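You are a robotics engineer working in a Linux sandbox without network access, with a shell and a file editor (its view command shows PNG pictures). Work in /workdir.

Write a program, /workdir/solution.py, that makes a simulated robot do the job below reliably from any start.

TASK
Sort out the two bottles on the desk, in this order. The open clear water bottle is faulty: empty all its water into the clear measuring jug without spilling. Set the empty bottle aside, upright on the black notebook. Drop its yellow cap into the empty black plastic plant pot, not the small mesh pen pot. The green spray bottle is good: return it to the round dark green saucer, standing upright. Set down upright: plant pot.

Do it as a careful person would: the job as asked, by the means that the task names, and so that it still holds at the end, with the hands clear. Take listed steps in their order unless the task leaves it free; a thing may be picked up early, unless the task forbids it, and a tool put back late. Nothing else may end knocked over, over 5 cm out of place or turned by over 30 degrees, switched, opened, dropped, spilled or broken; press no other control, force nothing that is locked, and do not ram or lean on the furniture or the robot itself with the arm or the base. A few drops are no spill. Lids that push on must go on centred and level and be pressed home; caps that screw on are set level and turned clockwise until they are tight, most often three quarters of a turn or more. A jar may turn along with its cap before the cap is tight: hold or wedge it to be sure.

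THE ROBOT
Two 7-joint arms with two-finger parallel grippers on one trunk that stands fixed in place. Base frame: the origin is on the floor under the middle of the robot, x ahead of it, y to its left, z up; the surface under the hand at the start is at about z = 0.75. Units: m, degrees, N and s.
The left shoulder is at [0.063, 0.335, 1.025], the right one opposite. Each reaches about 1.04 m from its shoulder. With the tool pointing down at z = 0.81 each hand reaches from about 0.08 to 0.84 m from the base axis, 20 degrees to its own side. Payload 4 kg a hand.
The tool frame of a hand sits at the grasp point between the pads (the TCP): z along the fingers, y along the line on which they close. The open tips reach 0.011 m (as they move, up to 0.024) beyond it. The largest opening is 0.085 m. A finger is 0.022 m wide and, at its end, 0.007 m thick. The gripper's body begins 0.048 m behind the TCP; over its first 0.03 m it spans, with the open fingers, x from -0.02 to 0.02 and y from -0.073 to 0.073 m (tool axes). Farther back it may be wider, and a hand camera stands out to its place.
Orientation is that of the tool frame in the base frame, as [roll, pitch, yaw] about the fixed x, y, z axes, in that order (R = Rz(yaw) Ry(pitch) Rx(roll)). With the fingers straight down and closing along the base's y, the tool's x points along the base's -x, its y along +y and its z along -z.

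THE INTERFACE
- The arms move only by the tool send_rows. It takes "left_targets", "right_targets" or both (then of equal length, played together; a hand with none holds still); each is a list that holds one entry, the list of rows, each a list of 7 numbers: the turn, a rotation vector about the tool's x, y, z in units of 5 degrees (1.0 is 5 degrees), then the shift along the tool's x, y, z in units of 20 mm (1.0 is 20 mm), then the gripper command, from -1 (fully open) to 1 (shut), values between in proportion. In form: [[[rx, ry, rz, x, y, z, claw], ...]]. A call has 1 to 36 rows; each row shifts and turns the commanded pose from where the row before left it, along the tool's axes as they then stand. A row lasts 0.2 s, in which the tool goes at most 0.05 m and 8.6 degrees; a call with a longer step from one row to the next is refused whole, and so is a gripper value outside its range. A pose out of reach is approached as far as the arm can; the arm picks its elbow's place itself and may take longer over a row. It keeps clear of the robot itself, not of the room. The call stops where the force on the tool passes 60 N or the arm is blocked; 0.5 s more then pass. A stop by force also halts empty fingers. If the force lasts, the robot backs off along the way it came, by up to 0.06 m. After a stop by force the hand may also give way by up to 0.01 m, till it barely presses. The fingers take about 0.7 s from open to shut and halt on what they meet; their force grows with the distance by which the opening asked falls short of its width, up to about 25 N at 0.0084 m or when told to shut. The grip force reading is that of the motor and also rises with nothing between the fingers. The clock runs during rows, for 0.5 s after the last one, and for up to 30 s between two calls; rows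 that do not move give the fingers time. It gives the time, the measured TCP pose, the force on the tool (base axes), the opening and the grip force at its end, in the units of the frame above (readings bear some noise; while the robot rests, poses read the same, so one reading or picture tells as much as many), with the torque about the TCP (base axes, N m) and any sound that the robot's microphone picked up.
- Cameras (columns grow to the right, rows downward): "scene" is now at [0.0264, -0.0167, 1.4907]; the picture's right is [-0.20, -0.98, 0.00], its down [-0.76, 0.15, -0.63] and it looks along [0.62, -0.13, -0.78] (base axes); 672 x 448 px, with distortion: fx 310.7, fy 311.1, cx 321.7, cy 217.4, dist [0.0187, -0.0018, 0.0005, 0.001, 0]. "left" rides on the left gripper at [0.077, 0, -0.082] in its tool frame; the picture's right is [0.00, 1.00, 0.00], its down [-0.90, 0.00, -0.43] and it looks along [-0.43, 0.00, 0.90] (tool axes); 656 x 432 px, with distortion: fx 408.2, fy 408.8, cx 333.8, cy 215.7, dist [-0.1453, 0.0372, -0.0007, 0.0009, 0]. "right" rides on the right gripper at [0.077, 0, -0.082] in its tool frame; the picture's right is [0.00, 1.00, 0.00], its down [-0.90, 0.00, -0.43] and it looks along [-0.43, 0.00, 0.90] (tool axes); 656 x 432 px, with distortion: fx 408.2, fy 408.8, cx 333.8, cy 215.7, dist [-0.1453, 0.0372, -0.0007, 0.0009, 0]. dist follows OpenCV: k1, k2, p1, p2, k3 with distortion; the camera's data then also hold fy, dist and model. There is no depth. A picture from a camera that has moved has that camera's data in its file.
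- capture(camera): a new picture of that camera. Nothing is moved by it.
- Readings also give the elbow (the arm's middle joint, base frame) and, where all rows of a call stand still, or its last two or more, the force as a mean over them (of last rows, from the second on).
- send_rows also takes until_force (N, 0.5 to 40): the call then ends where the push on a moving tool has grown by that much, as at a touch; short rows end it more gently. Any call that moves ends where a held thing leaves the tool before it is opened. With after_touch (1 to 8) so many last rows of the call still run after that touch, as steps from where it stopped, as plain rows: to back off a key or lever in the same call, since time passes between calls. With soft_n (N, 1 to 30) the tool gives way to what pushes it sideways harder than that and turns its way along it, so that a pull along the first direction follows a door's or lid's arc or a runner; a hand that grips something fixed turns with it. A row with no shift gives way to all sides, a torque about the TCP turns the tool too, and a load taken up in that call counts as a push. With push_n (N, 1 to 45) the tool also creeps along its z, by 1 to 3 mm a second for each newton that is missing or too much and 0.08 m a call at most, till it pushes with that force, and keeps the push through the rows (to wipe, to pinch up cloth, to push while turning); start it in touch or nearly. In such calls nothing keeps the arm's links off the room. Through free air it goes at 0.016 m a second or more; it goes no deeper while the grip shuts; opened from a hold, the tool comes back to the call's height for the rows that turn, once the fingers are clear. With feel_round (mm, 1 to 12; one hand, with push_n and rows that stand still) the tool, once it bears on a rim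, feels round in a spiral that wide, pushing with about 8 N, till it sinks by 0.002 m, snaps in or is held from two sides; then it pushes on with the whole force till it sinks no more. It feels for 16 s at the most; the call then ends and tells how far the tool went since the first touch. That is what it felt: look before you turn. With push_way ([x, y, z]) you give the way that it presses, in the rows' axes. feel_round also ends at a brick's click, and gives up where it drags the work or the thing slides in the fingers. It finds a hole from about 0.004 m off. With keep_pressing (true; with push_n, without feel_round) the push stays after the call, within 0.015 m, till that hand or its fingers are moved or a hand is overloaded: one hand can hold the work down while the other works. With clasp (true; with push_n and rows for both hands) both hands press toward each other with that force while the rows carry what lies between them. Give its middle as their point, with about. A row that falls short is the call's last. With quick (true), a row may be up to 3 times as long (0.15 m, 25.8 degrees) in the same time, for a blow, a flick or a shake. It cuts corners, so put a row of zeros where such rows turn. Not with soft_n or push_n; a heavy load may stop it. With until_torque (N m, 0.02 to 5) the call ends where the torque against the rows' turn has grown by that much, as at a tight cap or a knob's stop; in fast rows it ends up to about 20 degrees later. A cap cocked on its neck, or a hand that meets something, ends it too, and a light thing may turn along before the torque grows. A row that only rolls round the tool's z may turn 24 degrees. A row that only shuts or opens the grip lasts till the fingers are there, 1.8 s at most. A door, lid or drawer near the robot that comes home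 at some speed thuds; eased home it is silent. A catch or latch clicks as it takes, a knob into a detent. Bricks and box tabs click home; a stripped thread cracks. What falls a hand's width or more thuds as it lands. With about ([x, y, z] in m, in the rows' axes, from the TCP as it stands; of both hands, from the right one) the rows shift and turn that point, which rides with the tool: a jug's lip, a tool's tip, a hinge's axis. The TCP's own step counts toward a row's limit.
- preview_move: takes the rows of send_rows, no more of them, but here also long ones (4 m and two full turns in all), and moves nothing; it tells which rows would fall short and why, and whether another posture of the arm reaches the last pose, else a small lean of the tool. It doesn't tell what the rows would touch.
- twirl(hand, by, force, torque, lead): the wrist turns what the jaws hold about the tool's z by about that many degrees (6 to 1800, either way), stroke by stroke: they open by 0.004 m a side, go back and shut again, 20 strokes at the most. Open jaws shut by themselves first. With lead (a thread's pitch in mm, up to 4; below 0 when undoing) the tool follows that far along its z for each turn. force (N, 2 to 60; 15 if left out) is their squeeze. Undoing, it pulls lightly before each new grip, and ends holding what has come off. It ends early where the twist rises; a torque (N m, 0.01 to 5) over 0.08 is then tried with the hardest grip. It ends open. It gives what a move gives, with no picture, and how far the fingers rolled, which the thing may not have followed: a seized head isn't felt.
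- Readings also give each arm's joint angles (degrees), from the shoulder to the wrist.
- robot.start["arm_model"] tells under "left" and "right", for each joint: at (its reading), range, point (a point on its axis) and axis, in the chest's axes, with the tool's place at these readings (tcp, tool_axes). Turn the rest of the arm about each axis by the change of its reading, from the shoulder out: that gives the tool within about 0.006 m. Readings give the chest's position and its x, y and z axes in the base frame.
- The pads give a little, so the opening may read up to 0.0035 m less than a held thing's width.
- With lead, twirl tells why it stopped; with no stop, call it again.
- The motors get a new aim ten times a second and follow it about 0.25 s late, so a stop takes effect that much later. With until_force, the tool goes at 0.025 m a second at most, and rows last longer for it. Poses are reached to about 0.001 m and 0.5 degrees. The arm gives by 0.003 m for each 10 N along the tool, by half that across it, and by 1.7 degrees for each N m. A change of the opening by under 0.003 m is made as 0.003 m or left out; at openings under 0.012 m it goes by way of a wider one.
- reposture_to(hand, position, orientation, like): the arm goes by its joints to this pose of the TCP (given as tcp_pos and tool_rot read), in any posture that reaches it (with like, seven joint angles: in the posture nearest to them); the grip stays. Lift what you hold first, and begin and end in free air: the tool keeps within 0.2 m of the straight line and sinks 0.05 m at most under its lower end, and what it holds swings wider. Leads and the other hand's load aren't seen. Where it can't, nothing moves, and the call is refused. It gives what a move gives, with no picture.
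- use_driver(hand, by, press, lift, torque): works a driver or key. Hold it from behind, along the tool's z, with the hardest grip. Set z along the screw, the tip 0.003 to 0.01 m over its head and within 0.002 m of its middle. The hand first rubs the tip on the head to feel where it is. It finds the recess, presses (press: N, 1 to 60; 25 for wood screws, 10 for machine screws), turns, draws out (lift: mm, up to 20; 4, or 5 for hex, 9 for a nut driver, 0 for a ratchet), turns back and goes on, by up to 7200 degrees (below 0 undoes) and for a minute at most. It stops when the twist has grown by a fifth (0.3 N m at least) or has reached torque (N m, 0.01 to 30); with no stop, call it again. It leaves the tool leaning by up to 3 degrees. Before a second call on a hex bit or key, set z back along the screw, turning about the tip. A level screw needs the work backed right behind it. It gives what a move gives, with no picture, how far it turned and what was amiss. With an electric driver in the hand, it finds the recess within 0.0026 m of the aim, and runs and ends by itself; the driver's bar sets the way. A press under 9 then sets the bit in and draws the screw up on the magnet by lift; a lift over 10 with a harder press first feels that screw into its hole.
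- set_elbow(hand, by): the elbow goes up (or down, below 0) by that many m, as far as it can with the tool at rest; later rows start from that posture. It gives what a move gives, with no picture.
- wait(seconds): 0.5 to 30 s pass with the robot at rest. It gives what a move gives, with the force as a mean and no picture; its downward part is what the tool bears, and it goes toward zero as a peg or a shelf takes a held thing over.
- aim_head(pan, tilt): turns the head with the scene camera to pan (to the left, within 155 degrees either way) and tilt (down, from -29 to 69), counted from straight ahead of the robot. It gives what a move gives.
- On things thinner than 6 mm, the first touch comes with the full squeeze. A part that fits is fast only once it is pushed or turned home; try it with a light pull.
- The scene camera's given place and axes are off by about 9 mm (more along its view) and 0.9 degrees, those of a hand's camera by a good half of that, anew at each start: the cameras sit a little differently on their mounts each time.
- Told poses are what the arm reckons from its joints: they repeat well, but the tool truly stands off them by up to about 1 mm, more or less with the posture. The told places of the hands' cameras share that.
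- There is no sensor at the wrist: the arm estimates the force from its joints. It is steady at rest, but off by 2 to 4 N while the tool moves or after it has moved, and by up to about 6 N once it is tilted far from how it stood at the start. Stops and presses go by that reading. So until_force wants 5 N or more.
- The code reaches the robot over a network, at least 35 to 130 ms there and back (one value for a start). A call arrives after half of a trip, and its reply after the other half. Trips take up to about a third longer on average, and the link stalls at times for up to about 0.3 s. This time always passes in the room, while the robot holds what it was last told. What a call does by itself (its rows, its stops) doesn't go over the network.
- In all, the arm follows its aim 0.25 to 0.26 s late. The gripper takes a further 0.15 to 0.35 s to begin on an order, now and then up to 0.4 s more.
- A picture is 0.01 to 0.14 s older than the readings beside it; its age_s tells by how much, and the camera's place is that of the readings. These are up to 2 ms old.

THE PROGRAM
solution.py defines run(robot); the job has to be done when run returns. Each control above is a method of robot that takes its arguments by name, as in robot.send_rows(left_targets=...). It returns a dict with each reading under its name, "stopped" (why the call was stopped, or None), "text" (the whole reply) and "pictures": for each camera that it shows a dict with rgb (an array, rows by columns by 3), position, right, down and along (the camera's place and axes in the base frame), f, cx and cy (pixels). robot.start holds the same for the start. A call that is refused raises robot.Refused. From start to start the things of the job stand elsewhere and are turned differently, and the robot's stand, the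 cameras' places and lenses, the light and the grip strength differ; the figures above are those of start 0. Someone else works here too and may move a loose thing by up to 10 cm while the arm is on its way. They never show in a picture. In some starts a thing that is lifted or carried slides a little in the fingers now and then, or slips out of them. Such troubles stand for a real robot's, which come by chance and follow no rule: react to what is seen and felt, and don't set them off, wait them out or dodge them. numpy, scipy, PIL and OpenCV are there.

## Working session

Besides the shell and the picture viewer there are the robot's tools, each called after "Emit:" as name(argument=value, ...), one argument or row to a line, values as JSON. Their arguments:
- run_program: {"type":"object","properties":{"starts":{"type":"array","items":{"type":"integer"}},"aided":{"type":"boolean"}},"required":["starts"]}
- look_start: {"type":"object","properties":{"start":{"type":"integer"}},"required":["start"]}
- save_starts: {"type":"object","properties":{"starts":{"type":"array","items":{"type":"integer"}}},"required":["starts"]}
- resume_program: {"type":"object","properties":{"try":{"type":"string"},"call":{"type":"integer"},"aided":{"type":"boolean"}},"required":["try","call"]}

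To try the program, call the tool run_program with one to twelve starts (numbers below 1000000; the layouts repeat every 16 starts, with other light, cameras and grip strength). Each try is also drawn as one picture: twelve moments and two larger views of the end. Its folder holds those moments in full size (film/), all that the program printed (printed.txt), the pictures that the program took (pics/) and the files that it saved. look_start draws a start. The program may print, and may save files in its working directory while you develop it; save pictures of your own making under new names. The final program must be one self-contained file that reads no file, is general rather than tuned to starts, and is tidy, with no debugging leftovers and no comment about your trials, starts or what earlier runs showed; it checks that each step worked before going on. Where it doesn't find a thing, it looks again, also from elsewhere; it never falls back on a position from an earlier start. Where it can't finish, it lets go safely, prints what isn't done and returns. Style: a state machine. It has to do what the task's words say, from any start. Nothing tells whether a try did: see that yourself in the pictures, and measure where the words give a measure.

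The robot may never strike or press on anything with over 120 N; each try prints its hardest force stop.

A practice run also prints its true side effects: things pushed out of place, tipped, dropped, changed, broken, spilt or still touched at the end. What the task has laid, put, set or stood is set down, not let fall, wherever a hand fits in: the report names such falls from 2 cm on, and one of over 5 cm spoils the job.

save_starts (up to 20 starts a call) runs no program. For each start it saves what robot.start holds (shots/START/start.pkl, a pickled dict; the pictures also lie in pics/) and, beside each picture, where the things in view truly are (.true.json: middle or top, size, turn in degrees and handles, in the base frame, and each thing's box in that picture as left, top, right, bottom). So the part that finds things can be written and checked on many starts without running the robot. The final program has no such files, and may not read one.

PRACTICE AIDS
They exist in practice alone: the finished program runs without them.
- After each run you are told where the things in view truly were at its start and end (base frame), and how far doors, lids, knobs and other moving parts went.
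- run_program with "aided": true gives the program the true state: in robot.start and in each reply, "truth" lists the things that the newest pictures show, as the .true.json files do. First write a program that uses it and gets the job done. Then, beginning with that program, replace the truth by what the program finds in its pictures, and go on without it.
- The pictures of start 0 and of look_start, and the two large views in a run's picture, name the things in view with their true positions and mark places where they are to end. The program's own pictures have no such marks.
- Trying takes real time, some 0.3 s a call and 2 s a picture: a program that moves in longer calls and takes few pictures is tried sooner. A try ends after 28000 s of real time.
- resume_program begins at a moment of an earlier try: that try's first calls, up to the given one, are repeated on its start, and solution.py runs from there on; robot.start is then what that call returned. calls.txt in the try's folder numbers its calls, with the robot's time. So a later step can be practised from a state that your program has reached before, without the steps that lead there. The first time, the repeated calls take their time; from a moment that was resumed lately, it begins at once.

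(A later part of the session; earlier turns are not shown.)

```bash
cd /workdir; python3 tools/brief.py 016 | grep -v "survey find \(tamb\|mug\)" | cut -c1-170; grep -H "  plan \[" runs/016*/log.txt | cut -c1-140 | grep "0.078"
```

```text
===== 016_start0 real 290 
   stand_sprayer !! stand_sprayer: the right hand was stopped: TEST DROP
   survey CHANGE plant saucer [0.48, -0.55, 0.76] -> [0.465, -0.588, 0.76] tilt 0 yaw -91.0
   survey find sprayer 3 0.24/0.73/0.55/0.45 [ 0.701 -0.366  0.779] yaw -72 FALLEN -162 err [-2.  2. -1.] dyaw 1
   take_sprayer find sprayer 1 0.45/0.70/0.48/0.47 [ 0.706 -0.369  0.78 ] yaw -73 FALLEN -163 err [2. 2. 1.] dyaw 0
   take_sprayer find sprayer 1 0.38/0.66/0.65/0.53 [ 0.702 -0.37   0.787] yaw -74 FALLEN -163 err [-3.  1.  7.] dyaw 0
   low pot 92 note 85 sauc 75 mug 66 tamb 86 spra 24 bott 75 jug 70 spra* 38 m_sp 111 m_bo 91 m_ta 103 sauc* 68
===== 016_start1 real 270 
   stand_sprayer !! stand_sprayer: the right hand was stopped: TEST DROP
   low pot 95 note 76 sauc 89 mug 68 tamb 93 spra 70 bott 73 jug 80 spra* 74 m_sp 104 m_bo 91 m_ta 105 sauc* 110
===== 016_start13 real 270 
   stand_sprayer !! stand_sprayer: the right hand was stopped: TEST DROP
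   survey CHANGE plant saucer [0.525, -0.237, 0.76] -> [0.537, -0.201, 0.76] tilt 0 yaw 178.0
   survey find sprayer 3 0.26/0.52/0.71/0.30 [ 0.652 -0.283  0.779] yaw -38 FALLEN 51 err [-2.  3.  1.] dyaw -1
   take_sprayer CHANGE harmonica [0.7, -0.05, 0.76] -> [0.698, -0.011, 0.76] tilt 0 yaw -62.0
   take_sprayer find sprayer 1 0.35/0.55/0.74/0.50 [ 0.655 -0.282  0.781] yaw -37 FALLEN 52 err [1. 4. 1.] dyaw 0
   take_sprayer find sprayer 1 0.38/0.59/0.61/0.53 [ 0.66  -0.283  0.783] yaw -35 FALLEN 54 err [2. 7. 6.] dyaw 1
   stand_sprayer CHANGE plant mister [0.716, -0.192, 0.774] -> [0.532, -0.196, 0.893] tilt 1 yaw -7.0 inhand [-7.  1. 10.] tilt 0
   low pot 92 note 95 sauc 104 mug 69 tamb 91 spra 26 bott 81 jug 78 spra* 35 m_ta 131 m_sp 111 m_mu 93 m_bo 96 sauc* 103
===== 016_start15 real 436 
   stand_sprayer # 23 send_rows right 17 t 48.2 [0.7084, -0.3441, 1.0129] [  9  43  33  56 -31  78  58] gap 0.0853 0.1 F [0.4, 0.7, 0.3]  {'heard': 'thud, thud'}
   stand_sprayer !! stand_sprayer: the right hand was stopped: TEST DROP
   survey CHANGE plant saucer [0.572, -0.298, 0.76] -> [0.265, -0.472, 0.01] tilt 0 yaw 150.0
   survey find saucer 3 0.17 NONE
   survey find sprayer 3 0.20/0.58/0.47/0.39 [ 0.671 -0.371  0.783] yaw -161 FALLEN 109 err [-3.  1.  6.] dyaw 0
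   survey find saucer 3 0.17 NONE
   survey find saucer 4 0.19 NONE
   survey find saucer 5 0.18 NONE
   survey find saucer 5 0.18 NONE
   survey find saucer 6 0.18 NONE
   survey find saucer 6 0.18 NONE
   survey find saucer 7 0.17 NONE
   survey find saucer 7 0.17 NONE
   survey find saucer 8 0.18 NONE
   survey find saucer 8 0.18 NONE
   survey find saucer 9 0.18 NONE
   survey find saucer 9 0.18 NONE
   survey find saucer 10 0.18 NONE
   survey !! survey: the saucer is not to be found
   survey find saucer 3 0.18 NONE
   survey find sprayer 3 0.32/0.64/0.53/0.50 [ 0.67  -0.368  0.777] yaw -161 FALLEN 108 err [-3.  3.  3.] dyaw 0
   survey find saucer 3 0.18 NONE
   survey find saucer 4 0.19 NONE
   survey find saucer 5 0.18 NONE
   survey find saucer 5 0.18 NONE
   survey find saucer 6 0.19 NONE
   survey find saucer 6 0.19 NONE
   survey find saucer 7 0.18 NONE
   survey find saucer 7 0.18 NONE
   survey find saucer 8 0.18 NONE
   survey find saucer 8 0.18 NONE
   survey find saucer 9 0.18 NONE
   survey find saucer 9 0.18 NONE
   survey find saucer 10 0.18 NONE
   survey !! survey: the saucer is not to be found
   survey find saucer 3 0.18 NONE
   survey find sprayer 3 0.32/0.62/0.53/0.49 [ 0.669 -0.366  0.781] yaw -162 FALLEN 107 err [-2.  6.  0.] dyaw 0
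   survey find saucer 3 0.19 NONE
   survey find saucer 4 0.19 NONE
   survey find saucer 5 0.18 NONE
   survey find saucer 5 0.18 NONE
   survey find saucer 6 0.19 NONE
   survey find saucer 6 0.19 NONE
   survey find saucer 7 0.19 NONE
   survey find saucer 7 0.19 NONE
   survey find saucer 8 0.19 NONE
   survey find saucer 8 0.19 NONE
   survey find saucer 9 0.19 NONE
   survey find saucer 9 0.19 NONE
   survey find saucer 10 0.19 NONE
   survey !! survey: the saucer is not to be found
   give_up !! Not done: stand the spray bottle on the saucer.
   low pot 107 note 95 sauc 17 mug 68 tamb 83 spra 20 bott 76 jug 70 spra* 69 m_ta 112 m_sp 102
===== 016_start2 real 438 
   take_sprayer 076] [  6  49  56  56 -58  86  76] gap 0.0 18.2 F [1.6, -0.9, 0.9] stopped in row 4 (right hand): the held thing left the tool; the commanded pose is now 
   take_sprayer !! take_sprayer: the right hand was stopped: stopped in row 4 (right hand): the held thing left the tool; the commanded pose is now the measured one
   stand_sprayer !! stand_sprayer: the right hand was stopped: TEST DROP
   survey find sprayer 3 0.15/0.74/0.56/0.45 [ 0.696 -0.36   0.781] yaw -93 FALLEN 176 err [-1.  2.  0.] dyaw 1
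   take_sprayer find sprayer 1 0.44/0.70/0.50/0.44 [ 0.698 -0.365  0.782] yaw -93 FALLEN 175 err [2. 0. 1.] dyaw 1
   take_sprayer find sprayer 1 0.41/0.59/0.60/0.50 [ 0.696 -0.362  0.786] yaw 85 FALLEN 175 err [ -2. -17.   8.] dyaw -179
   take_sprayer 5] [-28  42 -40 100  50  37 136] gap 0.0483 2.2 F [-0.4, 0.9, 0.6] stopped in row 5 (right hand): the held thing left the tool; the commanded pose is now 
   take_sprayer !! take_sprayer: the right hand was stopped: stopped in row 5 (right hand): the held thing left the tool; the commanded pose is now the measured one
   survey find sprayer 3 0.28/0.74/0.55/0.48 [ 0.7   -0.352  0.778] yaw -92 FALLEN 177 err [-1.  1. -0.] dyaw 1
   take_sprayer find sprayer 1 0.33/0.69/0.51/0.46 [ 0.696 -0.354  0.785] yaw -94 FALLEN 175 err [-2.  4. -8.] dyaw 0
   take_sprayer find sprayer 1 0.37/0.62/0.60/0.53 [ 0.695 -0.352  0.777] yaw -92 FALLEN 177 err [-6.  2.  6.] dyaw 1
   stand_sprayer CHANGE plant mister [0.589, -0.34, 0.772] -> [0.535, -0.584, 0.893] tilt 16 yaw 148.0 inhand [-3. -2. 14.] tilt 0
   stand_sprayer as_held sprayer [(array([-0.   , -0.002, -0.331]), 0.29653534255341596), (array([ -0.004,   0.008, -15.049]), 0.6296646655169973)] CHANGED
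   low pot 93 note 96 sauc 86 mug 72 tamb 72 spra 15 bott 79 jug 77 spra* 33 m_ta 125 m_sp 112 m_bo 90 sauc* 108
===== 016_start4 real 440 
   stand_sprayer # 25 send_rows right 16 t 54.3 [0.6605, -0.2897, 1.0102] [-31  56 -72  57  35  84 150] gap 0.0851 0.0 F [1.8, 0.4, 1.3]  {'heard': 'thud, thud'}
   stand_sprayer !! stand_sprayer: the right hand was stopped: TEST DROP
   survey CHANGE plant saucer [0.507, -0.336, 0.76] -> [0.257, -0.389, 0.01] tilt 180 yaw 11.0
   survey find saucer 3 0.18 NONE
   survey find sprayer 3 0.25/0.53/0.73/0.44 [ 0.675 -0.298  0.781] yaw 154 FALLEN -115 err [ 2. -0.  2.] dyaw 0
   survey find saucer 3 0.16 NONE
   survey find saucer 4 0.15 NONE
   survey find saucer 5 0.17 NONE
   survey find saucer 5 0.17 NONE
   survey find saucer 6 0.14 NONE
   survey find saucer 7 0.15 NONE
   survey find saucer 7 0.15 NONE
   survey find saucer 8 0.15 NONE
   survey find saucer 8 0.15 NONE
   survey find saucer 9 0.15 NONE
   survey find saucer 9 0.15 NONE
   survey find saucer 10 0.14 NONE
   survey find saucer 10 0.14 NONE
   survey find saucer 11 0.14 NONE
   survey !! survey: the saucer is not to be found
   survey find saucer 3 0.14 NONE
   survey find sprayer 3 0.37/0.63/0.83/0.59 [ 0.672 -0.299  0.782] yaw 154 FALLEN -115 err [-0. -2.  4.] dyaw 0
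   survey find saucer 3 0.14 NONE
   survey find saucer 4 0.13 NONE
   survey find saucer 4 0.13 NONE
   survey find saucer 5 0.15 NONE
   survey find saucer 5 0.15 NONE
   survey find saucer 6 0.14 NONE
   survey find saucer 7 0.14 NONE
   survey find saucer 7 0.14 NONE
   survey find saucer 8 0.14 NONE
   survey find saucer 8 0.14 NONE
   survey find saucer 9 0.14 NONE
   survey find saucer 9 0.14 NONE
   survey find saucer 10 0.14 NONE
   survey !! survey: the saucer is not to be found
   survey find saucer 3 0.14 NONE
   survey find sprayer 3 0.36/0.59/0.78/0.59 [ 0.67  -0.301  0.792] yaw 154 FALLEN -114 err [-2. -4. 11.] dyaw 0
   survey find saucer 3 0.14 NONE
   survey find saucer 4 0.13 NONE
   survey find saucer 4 0.13 NONE
   survey find saucer 5 0.14 NONE
   survey find saucer 5 0.14 NONE
   survey find saucer 6 0.14 NONE
   survey find saucer 6 0.14 NONE
   survey find saucer 7 0.13 NONE
   survey find saucer 7 0.13 NONE
   survey find saucer 8 0.13 NONE
   survey find saucer 8 0.13 NONE
   survey find saucer 9 0.13 NONE
   survey !! survey: the saucer is not to be found
   give_up !! Not done: stand the spray bottle on the saucer.
   low pot 91 note 97 sauc 13 mug 73 tamb 95 spra 25 bott 73 jug 73 spra* 78 m_sp 107
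===== 016_start6 real 218 
   stand_sprayer !! stand_sprayer: the right hand was stopped: TEST DROP
   low pot 88 note 100 sauc 99 mug 80 tamb 97 spra 69 bott 68 jug 76 spra* 82 m_sp 110 m_bo 81 m_ta 122 sauc* 105
===== 016_start9 real 294 
   take_sprayer 071] [ 19  48  48  64 -61  48  43] gap 0.0 30.5 F [-0.4, 0.6, 0.2] stopped in row 4 (right hand): the held thing left the tool; the commanded pose is now 
   take_sprayer !! take_sprayer: the right hand was stopped: stopped in row 4 (right hand): the held thing left the tool; the commanded pose is now the measured one
   stand_sprayer !! stand_sprayer: the right hand was stopped: TEST DROP
   survey CHANGE plant saucer [0.591, -0.53, 0.76] -> [0.585, -0.54, 0.76] tilt 0 yaw -14.0
   survey find sprayer 3 0.19/0.60/0.73/0.40 [ 0.864 -0.424  0.776] yaw 86 FALLEN 176 err [ 4.  2. -3.] dyaw -1
   take_sprayer !! take_sprayer: there is no way to take the sprayer and go on
   survey find sprayer 3 0.31/0.71/0.86/0.53 [ 0.861 -0.424  0.779] yaw 87 FALLEN 177 err [1. 1. 1.] dyaw 0
   take_sprayer !! take_sprayer: there is no way to take the sprayer and go on
   give_up !! Not done: stand the spray bottle on the saucer.
   low pot 96 note 96 sauc 93 mug 79 tamb 96 spra 19 bott 67 jug 77 spra* 73 m_ta 107 m_sp 106
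runs/016_start0/log.txt:  plan [(0, 0.078, 28, True), (0, 0.078, 28, True), ((0, 0.078, 28, True), 90), -165, -165] ease 0.85
runs/016_start13/log.txt:  plan [(-12, 0.078, 18, True), (-12, 0.078, 18, True), ((-12, 0.078, 18, True), 30), -15, -15] ease 1.00
runs/016_start2/log.txt:  plan [(0, 0.078, 18, True), (0, 0.078, 18, True), ((0, 0.078, 18, True), -90), -60, -60] ease 0.86
runs/016_start2/log.txt:  plan [(-12, 0.078, 28, True), (-12, 0.078, 28, True), ((-12, 0.078, 28, True), -60), -60, -60] ease 1.00
```

```bash
cd /workdir && ls && wc -l src/*.py && cat tools/build.sh && cat src/00_head.py && cat src/60_job.py
```

```text
old
pics
runs
shots
solution.py
src
start0
tools
view
   55 src/00_head.py
   67 src/10_geom.py
  220 src/20_plan.py
  104 src/30_rig.py
  441 src/40_vision.py
  206 src/50_ways.py
  440 src/60_job.py
   81 src/dev_log.py
   52 src/dev_trouble.py
 1666 total
#!/bin/bash
# build.sh [dev [drop|shift]]
cd /workdir
python3 - "$1" "$2" <<'PY'
import sys,glob
parts=[open(f).read().strip('\n') for f in sorted(glob.glob('src/[0-9]*.py'))]
if sys.argv[1]=='dev': parts.append(open('src/dev_log.py').read())
if sys.argv[2]: parts.append('_MODE = %r\n'%sys.argv[2]+open('src/dev_trouble.py').read())
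open('solution.py','w').write('\n\n\n'.join(parts)+'\n')
PY
"""Sorts out the two bottles on the desk.

The left hand empties the water bottle into the jug, stands it on the notebook
and drops its cap into the plant pot; the right hand stands the spray bottle on
the saucer. Things are found by fitting their shapes to the pictures, and every
move is tried on a model of the arm first. Job is the state machine on top.

Lengths are in metres and angles in degrees; joint vectors are in radians.
A pose is a pair of a position and a matrix whose columns are the axes.
"""
from collections import Counter
from contextlib import suppress
from copy import copy
from dataclasses import dataclass, field, replace
from itertools import product

import cv2
import numpy as np
from scipy.optimize import least_squares
from scipy.spatial.transform import Rotation

UP = np.array([0.0, 0.0, 1.0])
OTHER = {"left": "right", "right": "left"}

DESK = 0.75
DESK_AREA = np.array([[0.38, -0.74], [0.98, 0.66]])
CLUTTER_TOP = DESK + 0.05       # the flat things lying about
PIANO_TOP = DESK + 0.115

BOTTLE_RADIUS, BOTTLE_HEIGHT = 0.032, 0.213
JUG_RADIUS, JUG_HEIGHT = 0.059, 0.145
POT_RADIUS, POT_HEIGHT, POT_FLOOR = 0.065, 0.12, 0.003
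CAP_RADIUS, CAP_HEIGHT = 0.016, 0.013
NOTEBOOK_HALF, NOTEBOOK_HEIGHT = np.array([0.076, 0.105]), 0.013
SAUCER_RADIUS, SAUCER_HEIGHT, SAUCER_FLOOR = 0.097, 0.019, 0.005
MOVED = 0.16        # how far round its last place a thing is looked for first


class Setback(Exception):
    """A step did not work out; the state machine decides what follows."""


@dataclass
class Thing:
    """Where a thing is: the foot of its upright axis, and its own axes."""
    foot: np.ndarray
    axes: np.ndarray = field(default_factory=lambda: np.eye(3))

    @property
    def upright(self):
        return self.axes[2, 2] > 0.9

    def at(self, height):
        """The point that far up its axis."""
        return self.foot + height * self.axes[:, 2]
# ---------------------------------------------------------------- the state machine

STEPS = {
    "pour": "empty the water bottle into the jug",
    "bottle": "stand the water bottle on the notebook",
    "cap": "drop the cap into the plant pot",
    "sprayer": "stand the spray bottle on the saucer",
}
HANDS = {"bottle": "left", "cap": "left", "sprayer": "right"}
FLOORS = {"bottle": CLUTTER_TOP, "cap": DESK - 0.01, "sprayer": DESK + SAUCER_HEIGHT}     # for the hand that holds it
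GOALS = {"bottle": ("notebook", NOTEBOOK_HEIGHT), "sprayer": ("saucer", SAUCER_FLOOR)}
LOOKOUTS = [np.array([x, y, DESK]) for y in (0.38, 0.0, -0.38) for x in (0.55, 0.78)]
TRIES = 6           # setbacks that one state may have
LEG = 0.06          # a hand that comes down among the things looks about after each such stretch


class Job:
    """Each state is a method that does a step, checks it, and names the next state.

    survey -> take_bottle -> pour -> stand_bottle -> survey -> take_cap -> drop_cap
           -> survey -> take_sprayer -> stand_sprayer -> survey -> end
    A setback leads by recover to a new survey, and one too many to give_up.
    """

    def __init__(self, robot):
        self.rig = Rig(robot)
        self.eyes = Eyes(self.rig)
        self.things = self.eyes.things
        self.holds = {side: None for side in OTHER}
        self.taken_from = {}
        self.rests = {}             # where each hand was last parked
        self.done = set()
        self.setbacks = Counter()
        self.attempts = Counter()   # at each kind of grasp

    def run(self):
        state = "survey"
        while state != "end":
            try:
                state = getattr(self, state)()
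            except Setback as setback:
                print(f"{state}: {setback}")
                self.setbacks[state] += 1
                state = "recover" if self.setbacks[state] < TRIES else "give_up"
        for step, words in STEPS.items():
            if step not in self.done:
                print(f"Not done: {words}.")

    # ---- planning

    def space(self, side, hold=None, without=(), **settings):
        """What that arm has to mind with this hold, or with the one that it has."""
        hold, other_hold = hold or self.holds[side], self.holds[OTHER[side]]
        absent = [*without, *(each.name for each in (hold, other_hold) if each)]
        columns = [column for name, thing in self.things.items() if name not in absent
                   for column in columns_of(name, thing)]
        others = self.rig.balls(OTHER[side])
        if other_hold:
            others = np.vstack([others, placed(other_hold.balls(), *self.rig.pose(OTHER[side]))])
        space = Space(np.reshape(columns, (-1, 4)), others, hand_balls(hold.gap if hold else FULL_GAP),
                      hold.balls() if hold else NO_BALLS, FLOORS[hold.name] if hold else CLUTTER_TOP)
        return replace(space, **settings)

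    def search(self, side):
        return Search(self.rig.arms[side], self.rig.joints(side))

    def goal(self, name):
        support, height = GOALS[name]
        return self.things[support].at(height)

    def route(self, name, end):
        """The points by which a thing's foot gets above a spot.

        The heavy spray bottle stays close to the desk, and rises for what it has to cross.
        """
        if name != "sprayer":
            return [at_height(end, HIGH_LEVEL)]
        start, columns = self.things[name].foot, self.space(HANDS[name], without=(name,)).columns
        path = np.linspace(start[:2], end[:2], 20)[:, None]
        crossed = (np.linalg.norm(path - columns[:, :2], axis=2) - columns[:, 2]).min(axis=0) < 0.055
        low = columns[crossed, 3].max(initial=DESK) + SAG
        high = max(low, DESK + SAUCER_HEIGHT + SAG)
        rim = end + (start - end) / max(1.0, apart(start, end) / (SAUCER_RADIUS + 0.05))
        return [at_height(rim, low), at_height(rim, high), at_height(end, high)]

    def grasps(self, name):
        thing = self.things[name]
        if not thing.upright:
            return fallen_grasps(name, thing)
        return {"bottle": bottle_grasps, "cap": cap_grasps, "sprayer": sprayer_grasps}[name](thing)

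    def lift_level(self, name):
        return self.route(name, self.goal(name))[0][2] if name in GOALS else HIGH_LEVEL

    def plan_take(self, name):
        """The grasp from which the rest of the step goes best; a kind that was tried twice gives way to others."""
        side = HANDS[name]
        grasps = [replace(way, cost=way.cost + 0.3 * (self.attempts[name, way.label[1:]] // 2))
                  for way in self.grasps(name)]
        floor = CLUTTER_TOP if self.things[name].upright and name != "cap" else DESK - 0.03
        search = self.search(side).swing(stretch(grasps, np.s_[:1]), self.space(side, floor=DESK + 0.18), seeds=36)
        plans = []
        for branch in search.split(lambda way: way.label[1:]):
            kind = [way for way in grasps if way.label[1:] == branch.first[0].label[1:]]
            hold = kind[0].hold
            space = self.space(side, hold, floor=floor, load=NO_BALLS)
            ways = [replace(lift, label=(way.label, lift.label)) for way in kind
                    for lift in lifts(hold, way.poses[-1], self.lift_level(name))]
            with suppress(Setback):
                branch.glide(stretch(kind, np.s_[1:]), replace(space, hand=hand_balls(hold.opening)), Way.same)
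                branch.glide(ways, space, lambda grasp, lift: grasp.label == lift.label[0])
                plans.append(self.plan_use(branch, hold))
                if branch.ease[0] > 0.8:
                    break
        if not plans:
            raise Setback(f"there is no way to take the {name} and go on")
        return max(plans, key=lambda plan: plan.merit)

    def plan_use(self, search, hold):
        """Carries a search on through all that is still to be done with the held thing."""
        if hold.name == "cap":
            return search.glide(cap_drops(self.things["pot"]), self.space("left", hold, without=("pot",)))
        if hold.name == "bottle" and "pour" not in self.done:
            self.plan_pour(search, hold)
        return self.plan_stand(search, hold, self.goal(hold.name))

    def plan_pour(self, search, hold, label=None):
        space = self.space("left", hold, floor=PIANO_TOP)
        ways = [way for way in pours(hold, self.things["jug"], space) if label in (None, way.label)]
        return search.glide(ways, space).glide(stretch(ways, np.s_[-3::-2]), space, Way.same)

    def plan_stand(self, search, hold, spot):
        side = HANDS[hold.name]
        ways, space = set_downs(hold, spot, self.route(hold.name, spot)), self.space(side, hold)
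        search.glide(stretch(ways, np.s_[:-2]), space)
        space = replace(space, hand=hand_balls(hold.opening), load=NO_BALLS)
        return search.glide(stretch(ways, np.s_[-2:]), space, Way.same)

    # ---- looking

    def viewpoint(self, side, target, yaws=range(-180, 180, 30), pitches=(55, 40, 70), distances=(0.45, 0.55)):
        """A posture in which a free hand's camera looks at the target."""
        space = self.space(side, floor=DESK + 0.24)
        ways = view_ways(target, yaws, pitches, distances, space.others)
        return self.search(side).swing(ways, space, seeds=12).first[1]

    def jug_viewpoint(self):
        return self.viewpoint("right", self.things["jug"].at(JUG_HEIGHT), pitches=(50, 40, 62), distances=(0.5, 0.58))

    def peek(self, side, posture):
        """A view from that posture; the arm comes back afterward."""
        back = self.rig.joints(side)
        self.rig.swing(side, posture)
        view = self.eyes.view(side)
        self.rig.swing(side, back)
        return view

    def park(self, side):
        """Takes a free hand out of the head's view, to where it overlooks its half of the desk."""
        if side not in self.rests or np.linalg.norm(self.rig.pose(side)[0] - self.rests[side]) > 0.02:
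            sign = 1 if side == "left" else -1
            self.rig.swing(side, self.viewpoint(side, np.array([0.62, 0.26 * sign, DESK + 0.03]),
                                                [-sign * yaw for yaw in (55, 70, 85)], (52, 62), (0.58,)))
            self.rests[side] = self.rig.pose(side)[0]

    def seek(self, name, views):
        """Takes closer looks for a thing: where it seems to be, and all over the desk."""
        views, tried = list(views), []
        hint = self.things.get(name) or self.things.get("pot") or Thing(LOOKOUTS[0])
        for lookout in sorted(LOOKOUTS, key=lambda spot: apart(spot, hint.foot)):
            if self.eyes.find(name, views):
                return
            for spot in (self.eyes.hunch, lookout):
                side = "left" if spot[1] >= 0 else "right"
                side = OTHER[side] if self.holds[side] else side
                if all(apart(spot, old) > 0.08 for old in tried):
                    tried.append(spot)
                    with suppress(Setback):
                        views.append(self.peek(side, self.viewpoint(side, spot, pitches=(60, 72))))
                    if self.eyes.find(name, views):
                        return
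        raise Setback(f"the {name} is not to be found")

    def peer_into_pot(self):
        posture = self.viewpoint("left", self.things["pot"].foot, pitches=(84, 78), distances=(0.42, 0.5))
        return self.eyes.cap_in_pot(self.peek("left", posture))

    def confirm(self, name, views, tolerance):
        """Brings a thing's place up to date, and makes sure that it is about where it was."""
        last = self.things[name]
        thing = self.eyes.find(name, views, MOVED)
        if thing is None:
            raise Setback(f"the {name} is no longer seen")
        turned = name == "sprayer" and last.upright and angle_between(thing.axes[:, 0], last.axes[:, 0]) > 20
        if turned or angle_between(thing.axes[:, 2], last.axes[:, 2]) > 20 or apart(thing.foot, last.foot) > tolerance:
            raise Setback(f"the {name} has moved")
        if name == "jug":       # its clear handle shows best in the survey's views
            thing.axes = last.axes

    def look_about(self, side, views):
        """Makes sure that the tall things near a hand still stand where they stood."""
        load = self.holds[side] and self.held(side).name
        for name, thing in self.things.items():
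            near = name in TAKEN_RADII and name != load and apart(thing.foot, self.rig.pose(side)[0]) < 0.26
            if near and thing.upright and self.eyes.has_moved(name, views):
                raise Setback(f"the {name} has moved")

    def watch(self, side, name, posture):
        """Has the free hand check where a thing is and how the load sits in the other hand; gives its view."""
        views = [self.peek(OTHER[side], posture), self.eyes.view(side), self.eyes.view("scene")]
        self.holds[side] = self.eyes.as_held(self.held(side), self.rig.pose(side), views)
        self.confirm(name, views[::2], 0.03)
        return views[0]

    def stands_on_goal(self, name):
        thing = self.things[name]
        return thing.upright and apart(thing.foot, self.goal(name)) < 0.05

    # ---- handling

    def feels(self, side):
        """Whether the fingers still feel the held thing, whose last place is noted."""
        hold = self.holds[side]
        self.things[hold.name] = hold.thing(self.rig.pose(side))
        return abs(self.rig.gap(side) - hold.gap) < 0.007

    def held(self, side):
        if not self.feels(side):
            raise Setback(f"the {self.holds[side].name} is not held properly")
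        return self.holds[side]

    def descend(self, side, pose):
        """Comes down among the things in short legs, looking about after each."""
        for stop in between(self.rig.pose(side), pose, LEG, 90):
            self.rig.move(side, [stop], step=0.015, turn_step=4)
            self.look_about(side, self.eyes.all_views())

    def take(self, name):
        rig, side = self.rig, HANDS[name]
        plan = self.plan_take(name)
        (grasp, lookout), _, (lift, _) = plan.story[0][:3]
        self.attempts[name, grasp.label[1:]] += 1
        rig.swing(side, lookout)
        self.confirm(name, [self.eyes.view(side)], 0.03)
        grasp = labelled(self.grasps(name), grasp.label)
        if grasp.hold.opening < FULL_GAP:
            rig.grip(side, grasp.hold.opening)
        self.descend(side, grasp.poses[1])
        self.confirm(name, [self.eyes.view(side)], 0.015)
        grasp = labelled(self.grasps(name), grasp.label)
        rig.reach_in(side, grasp.poses[1:])
        rig.grip(side, 0)
        self.taken_from[name] = self.things[name].foot
        self.holds[side] = grasp.hold
        lift = labelled(lifts(grasp.hold, grasp.poses[-1], self.lift_level(name)), lift.label[1])
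        self.held(side)
        rig.move(side, lift.poses, step=0.015, turn_step=4)
        self.held(side)

    def release(self, side, poses):
        """Lets go, draws the hand off along the poses, and opens it wide."""
        opening = self.held(side).opening
        self.rig.grip(side, opening)
        self.holds[side] = None
        self.rig.move(side, poses, step=0.015)
        if opening < FULL_GAP:
            self.rig.grip(side, FULL_GAP)

    def tip_out(self, poses):
        """Tips the bottle along the poses, lets it drain, and rights it again whatever happens."""
        rig = self.rig
        try:
            rig.move("left", poses[:DRY_TILTS], step=0.02, turn_step=5)
            self.look_about("left", [self.peek("right", self.jug_viewpoint()), self.eyes.view("scene")])
            rig.move("left", poses[DRY_TILTS:-2], step=0.01, turn_step=1.2)
            rig.move("left", poses[-2:], step=0.01, turn_step=2)
            rig.call("wait", seconds=3)
            self.held("left")
        finally:
            tilt = angle_between(self.holds["left"].thing(rig.pose("left")).axes[:, 2], UP)
            passed = [pose for pose, each in zip(poses, POUR_TILTS) if each < max(tilt - 3, 1)]
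            rig.move("left", passed[::-1], step=0.02)

    def carry(self, side, spot):
        """Brings the held thing to hover over a spot, and tells the way's label."""
        way, _ = self.plan_stand(self.search(side), self.held(side), spot).first
        self.rig.move(side, way.poses[:-2], step=0.015, turn_step=4)
        self.descend(side, way.poses[-2])
        return way.label

    def set_down(self, side, spot, label):
        hover, down, *off = labelled(set_downs(self.held(side), spot), label).poses
        self.rig.move(side, [hover], step=0.01, turn_step=3)
        self.rig.lower_till_touch(side, down)
        self.release(side, off)

    def stand(self, name):
        side = HANDS[name]
        label = self.carry(side, self.goal(name))
        self.watch(side, GOALS[name][0], self.viewpoint(OTHER[side], self.goal(name) + 0.11 * UP))
        self.set_down(side, self.goal(name), label)
        self.done.add(name)
        return "survey"

    def put_back(self, side):
        """Stands the held thing where it was taken from, or else right below the hand."""
        rig, hold = self.rig, self.held(side)
        for spot in (self.taken_from[hold.name], self.things[hold.name].foot):
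            spot = at_height(spot, self.eyes.support(spot[None])[0])
            with suppress(Setback):
                self.set_down(side, spot, self.carry(side, spot))
                return
        rig.lower_till_touch(side, self.held(side).at_level(rig.pose(side), DESK))
        self.release(side, [backed(rig.pose(side), 0.085)])

    def clear_hand(self, side):
        """Draws an empty hand back and up from among the things, and opens it."""
        rig = self.rig
        if 0.004 < rig.gap(side) < FULL_GAP - 0.02:
            rig.grip(side, rig.gap(side) + 0.02)
        if rig.pose(side)[0][2] < DESK + 0.3:
            off = backed(rig.pose(side), 0.07)
            with suppress(Setback):
                rig.move(side, [off, raised(off, max(0.0, DESK + 0.3 - off[0][2]))], step=0.015)
        rig.grip(side, FULL_GAP)

    # ---- states

    def survey(self):
        """Looks over the desk, checks what has been done, and picks the next step."""
        for side in ("right", "left"):
            if not self.holds[side]:
                self.park(side)
        self.rig.call("aim_head", pan=0, tilt=50)
        views = self.eyes.all_views()
        held = [hold.name for hold in self.holds.values() if hold]
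        seen = [name for name in LOOKS if name in held or name == "cap" and name in self.done
                or self.eyes.find(name, views)]

        def need(*names):
            for name in names:
                if name not in seen:
                    self.seek(name, views)
                    seen.append(name)

        for name in self.done & GOALS.keys():
            need(GOALS[name][0], name)
            if not self.stands_on_goal(name):
                self.done.remove(name)
                raise Setback(f"the {name} does not stand on the {GOALS[name][0]}")
        if "bottle" not in self.done:
            need("pot", "sprayer", "notebook", "bottle", *(() if "pour" in self.done else ("jug",)))
            return "take_bottle" if "bottle" not in held else "stand_bottle" if "pour" in self.done else "pour"
        if "cap" not in self.done:
            need("pot")
            if "cap" not in seen and self.peer_into_pot():
                self.done.add("cap")
                return "survey"
            need("cap")
            return "drop_cap" if "cap" in held else "take_cap"
        if "sprayer" not in self.done:
            need("saucer", "sprayer")
            return "stand_sprayer" if "sprayer" in held else "take_sprayer"
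        return "end"

    def take_bottle(self):
        self.take("bottle")
        return "stand_bottle" if "pour" in self.done else "pour"

    def pour(self):
        """A bottle that gives no water when tipped out a second time is empty."""
        way, _ = self.plan_use(self.search("left"), self.held("left")).first
        self.rig.move("left", way.poses[:1], step=0.02, turn_step=5)
        posture = self.jug_viewpoint()
        for _ in range(2):
            before = self.watch("left", "jug", posture)
            self.tip_out(self.plan_pour(self.search("left"), self.holds["left"], way.label).first[0].poses)
            if self.eyes.water_came(before, self.peek("right", posture)):
                break
            print("pour: no water is seen to have come into the jug")
        self.done.add("pour")
        return "stand_bottle"

    def stand_bottle(self):
        return self.stand("bottle")

    def take_cap(self):
        self.take("cap")
        return "drop_cap"

    def drop_cap(self):
        rig = self.rig
        way, _ = self.plan_use(self.search("left"), self.held("left")).first
        rig.move("left", way.poses[:1], step=0.02)
        self.confirm("pot", [self.eyes.view("left")], 0.04)
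        way = labelled(cap_drops(self.things["pot"]), way.label)
        rig.move("left", way.poses[:1], step=0.015)
        self.descend("left", way.poses[1])
        self.release("left", way.poses[2:])
        del self.things["cap"]
        if not self.eyes.cap_in_pot(self.eyes.view("left")):
            raise Setback("the cap is not seen in the pot")
        self.done.add("cap")
        return "survey"

    def take_sprayer(self):
        self.take("sprayer")
        return "stand_sprayer"

    def stand_sprayer(self):
        return self.stand("sprayer")

    def recover(self):
        """Notes what has been lost and frees the hands; a hold that fails a second time is given up."""
        for side, hold in self.holds.items():
            if hold and not self.feels(side):
                self.holds[side] = None
            elif hold and hold.doubted:
                self.put_back(side)
            elif hold:
                hold.doubted = True
            if not self.holds[side]:
                self.clear_hand(side)
        return "survey"

    def give_up(self):
        """Sets down what is held and takes the hands away."""
        for side in OTHER:
            with suppress(Setback):
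                if self.holds[side]:
                    self.put_back(side)
            self.holds[side] = None
            with suppress(Setback):
                self.clear_hand(side)
                self.park(side)
        return "end"


def run(robot):
    Job(robot).run()
```

```bash
cd /workdir && tools/build.sh dev && python3 -c "import ast;ast.parse(open('solution.py').read())" && cat src/dev_log.py && cat src/30_rig.py
```

```text
# ---- development hooks
import pickle as _pickle, time as _time
_LOG = open('log.txt', 'w')
_SHOTS = []
_NAMES = dict(bottle='water bottle', jug='water jug', notebook='song notebook', pot='plastic plant pot', sprayer='plant mister', saucer='plant saucer', cap='lid', mug='mug', tambourine='tambourine')
_STATE = ['start']; _JOB = [None]; _SCORES = []
_print = print
def _log(*a): _print(*a, file=_LOG, flush=True)
def print(*a):
    _log('!!', *a); _print(*a)
class _Spy:
    def __init__(self, robot):
        self._r = robot; self.start = robot.start; self.Refused = robot.Refused; self.last = robot.start; self.n = 0; self.truth = {t['name']: t for t in robot.start.get('truth', [])}
    def __getattr__(self, name):
        def call(**a):
            self.n += 1
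            try:
                r = getattr(self._r, name)(**a)
            except self._r.Refused as e:
                _log('#', self.n, name, 'REFUSED', e); raise
            for t in (r.get('truth', []) or []) if name == 'capture' else []:
                o = self.truth.get(t['name'])
                if o and 'key' not in t['name'] and 'trigger' not in t['name'] and (np.abs(np.subtract(o['centre'], t['centre'])).max() > 0.0025 or o.get('tilt') != t.get('tilt')):
                    rel = ''
                    for h, hold in _JOB[0].holds.items():
                        if hold and _NAMES[hold.name] == t['name']:
                            p, R = _JOB[0].rig.pose(h); rel = 'inhand %s tilt %.0f' % ((1000 * (R.T @ (t['centre'] - p) - hold.foot - t['size'][2] / 2 * hold.axes[:, 2] + 0.0095 * (hold.name == 'sprayer') * hold.axes[:, 0])).round(0), angle_between(R @ hold.axes[:, 2], UP))
                    _log('  CHANGE', t['name'], o['centre'], '->', t['centre'], 'tilt', t.get('tilt'), 'yaw', t.get('yaw'), rel)
                self.truth[t['name']] = t
            if name == 'capture':
                c = a['camera']
                _SHOTS.append(dict(n=self.n, camera=c, truth=r.get('truth'), state=_STATE[0], holds={k: v and (v.name, v.foot, v.axes, v.gap) for k, v in _JOB[0].holds.items()},
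                                   things={k: (v.foot, v.axes) for k, v in _JOB[0].things.items()},
                                   pic={k: v for k, v in r['pictures'][c].items() if k != 'rgb'},
                                   readings={k: v for k, v in self.last.items() if k not in ('pictures', 'truth', 'text')}))
                _pickle.dump(dict(start={k: v for k, v in self.start.items() if k != 'pictures'}, shots=_SHOTS), open('shots.pkl', 'wb'))
                _log('#', self.n, 'capture', c, 'shot', len(_SHOTS) - 1)
            elif 't' in r:
                self.last = r
                h = a.get('hand') or ('left' if 'left_targets' in a else 'right')
                known = ('left_', 'right_', 'chest', 'head pan', 'truth', 'pictures', 'text', 'stopped')
                extra = {k: v for k, v in r.items() if k != 't' and not k.startswith(known) and 'allow a turn' not in k}
                _log('#', self.n, name, h, len(a[h + '_targets'][0]) if name == 'send_rows' else '', 't', r['t'], r[h + '_tcp_pos'], np.round(r[h + '_joint angles']).astype(int),
                      'gap', r[h + '_finger_gap'], r[h + '_gripper_force'], 'F', r[h + '_ft_force'], (r['stopped'] or '')[:150], extra or '')
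            return r
        return call
_climb = climb
def climb(*a, **k):
    r = _climb(*a, **k); _SCORES.append(r); return r
def _hook(obj, name, after):
    f = getattr(obj, name)
    def g(*a, **k):
        _SCORES.clear(); r = f(*a, **k); after(r, *a); return r
    setattr(obj, name, g)
def run(robot):
    np.set_printoptions(precision=3, suppress=True, linewidth=200)
    spy = _Spy(robot); job = _JOB[0] = Job(spy); t0 = _time.time()
    for name in [n for n in dir(Job) if n.startswith(('survey', 'take_', 'pour', 'stand_', 'drop_', 'recover', 'give_up', 'shift_'))]:
        def wrap(f, name=name):
            def g(*a, **k):
                _STATE[0] = name; _log('== state', name, round(_time.time() - t0)); return f(*a, **k)
            return g
        setattr(job, name, wrap(getattr(job, name)))
    def found(f, name, views, *a):
        t, e = spy.truth.get(_NAMES[name]), ''
        if f is not None:
            e = '%s yaw %d%s' % (f.foot, bearing(f.axes[:, 0]), '' if f.upright else ' FALLEN %d' % bearing(f.axes[:, 2]))
            if t:
                c = f.at(t['size'][2] / 2) - {'jug': -0.0165, 'sprayer': 0.0095, 'mug': -0.019}.get(name, 0) * (heading(t['yaw']) if f.upright else f.axes[:, 0])
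                e += ' err %s' % (1000 * (c - t['centre'])).round(0)
                if name in ('jug', 'sprayer'): e += ' dyaw %d' % ((bearing(f.axes[:, 0]) - t['yaw'] + 180) % 360 - 180)
        _log('  find', name, len(views), '/'.join('%.2f' % s for _, s in _SCORES), e or 'NONE')
    _hook(job.eyes, 'find', found)
    _hook(job.eyes, 'as_held', lambda r, hold, *a: _log('  as_held', hold.name, _SCORES, 'CHANGED' if r is not hold else ''))
    _hook(job.eyes, 'has_moved', lambda r, name, *a: _log('  has_moved', name, '%.2f' % _SCORES[-1][1], (1000 * (_SCORES[-1][0][:2] - job.things[name].foot[:2])).round(0), 'MOVED' if r else ''))
    _hook(job.eyes, 'water_came', lambda r, *a: _log('  water_came', r))
    _hook(job.eyes, 'cap_in_pot', lambda r, *a: _log('  cap_in_pot', r, _SCORES))
    _hook(job, 'plan_take', lambda p, *a: _log('  plan', [w.label for w, _ in p.story[0]], 'ease %.2f' % p.ease[0]))
    _hook(job, 'plan_stand', lambda p, *a: _log('  plan_stand', [w.label for w, _ in p.story[0]], 'ease %.2f' % p.ease[0]))
    job.run()
    _log('real', round(_time.time() - t0), 'mounts', job.eyes.mounts)
# ---------------------------------------------------------------- the robot's controls

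class Rig:
    """The robot with its latest readings, moved by poses instead of rows."""

    def __init__(self, robot):
        self.robot = robot
        self.readings = robot.start
        chest = np.array(robot.start["chest position"])
        self.arms = {side: ArmModel(robot.start["arm_model"][side], chest) for side in OTHER}
        self.claws = {"left": -1.0, "right": -1.0}

    def call(self, control, **arguments):
        try:
            self.readings = getattr(self.robot, control)(**arguments)
        except self.robot.Refused as refusal:
            raise Setback(f"{control} was refused: {refusal}") from None
        return self.readings["stopped"]

    def pose(self, side):
        axes = Rotation.from_euler("xyz", self.readings[f"{side}_tool_rot"], degrees=True).as_matrix()
        return np.array(self.readings[f"{side}_tcp_pos"]), axes

    def joints(self, side):
        return np.radians(self.readings[f"{side}_joint angles"])

    def gap(self, side):
        return self.readings[f"{side}_finger_gap"]

    def balls(self, side):
        """The whole arm as it stands, as balls."""
        points = self.arms[side].forward(self.joints(side)[None])[2]
        pedestal = [(*points[0, 1] - drop * UP, 0.055) for drop in (0, 0.1, 0.2)]
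        return np.vstack([placed(hand_balls(self.gap(side)), *self.pose(side)),
                          ArmModel.link_balls(points)[0], pedestal])

    def send(self, side, poses, **options):
        """Plays closely spaced poses, one to a row; tells why the arm stopped, if it did."""
        for first in range(0, len(poses), 36):
            rows, (at, frame) = [], self.pose(side)
            for position, axes in poses[first:first + 36]:
                twist = Rotation.from_matrix(frame.T @ axes).as_rotvec(degrees=True)
                rows.append([*(twist / 5).tolist(), *(frame.T @ (position - at) / 0.02).tolist(), self.claws[side]])
                at, frame = position, axes
            stopped = self.call("send_rows", **{f"{side}_targets": [rows]}, **options)
            if stopped:
                return stopped
            if np.linalg.norm(self.pose(side)[0] - at) > 0.01 or np.abs(self.pose(side)[1] - frame).max() > 0.06:
                raise Setback(f"the {side} hand fell short of its pose")
        return None

    def spaced(self, side, keys, step, turn_step):
        keys = [self.pose(side), *keys]
        return [pose for leg in zip(keys, keys[1:]) for pose in between(*leg, step, turn_step)]

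    def move(self, side, keys, step=0.03, turn_step=6.0, **options):
        """Moves straight from key pose to key pose; step and turn_step set the pace."""
        stopped = self.send(side, self.spaced(side, keys, step, turn_step), **options)
        if stopped:
            raise Setback(f"the {side} hand was stopped: {stopped}")

    def swing(self, side, goal, reach=50):
        """Takes the joints straight to a posture, in legs short enough to stay on that line."""
        start = self.joints(side)
        legs = int(np.ceil(np.abs(goal - start)[:6].max() / np.radians(reach) + 1e-6))
        for leg in range(1, legs + 1):
            q = start + (goal - start) * leg / legs
            position, axes = (part[0] for part in self.arms[side].forward(q[None])[:2])
            try:
                stopped = self.call("reposture_to", hand=side, position=position.tolist(), like=np.degrees(q).tolist(),
                                    orientation=Rotation.from_matrix(axes).as_euler("xyz", degrees=True).tolist())
            except Setback:
                if reach < 15:
                    raise
                return self.swing(side, goal, reach / 2)
            if stopped:
                raise Setback(f"the {side} arm was stopped: {stopped}")

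    def grip(self, side, gap):
        """Drives the fingers to that opening and tells the one that they reach."""
        self.claws[side] = float(np.clip(1 - 2 * gap / FULL_GAP, -1, 1))
        self.call("send_rows", **{f"{side}_targets": [[[0, 0, 0, 0, 0, 0, self.claws[side]]]]})
        return self.gap(side)

    def reach_in(self, side, keys):
        """Goes gently to a grip; a touch right at the end is the fingertips on the desk."""
        if self.send(side, self.spaced(side, keys, 0.005, 6), until_force=12):
            if np.linalg.norm(self.pose(side)[0] - keys[-1][0]) > 0.009:
                raise Setback(f"the {side} hand met something on its way in")
            self.move(side, [raised(self.pose(side), 0.003)])

    def lower_till_touch(self, side, pose):
        """Feels down toward a pose at which a touch is due; an early touch has to come twice."""
        last = np.inf
        while self.send(side, self.spaced(side, [raised(pose, -0.015)], 0.0015, 1), until_force=5):
            above = self.pose(side)[0][2] - pose[0][2]
            if self.gap(side) < 0.004 or above < 0.005 or last - above < 0.003:
                break
            last = above

    def picture(self, camera):
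        return self.robot.capture(camera=camera)["pictures"][camera]
```

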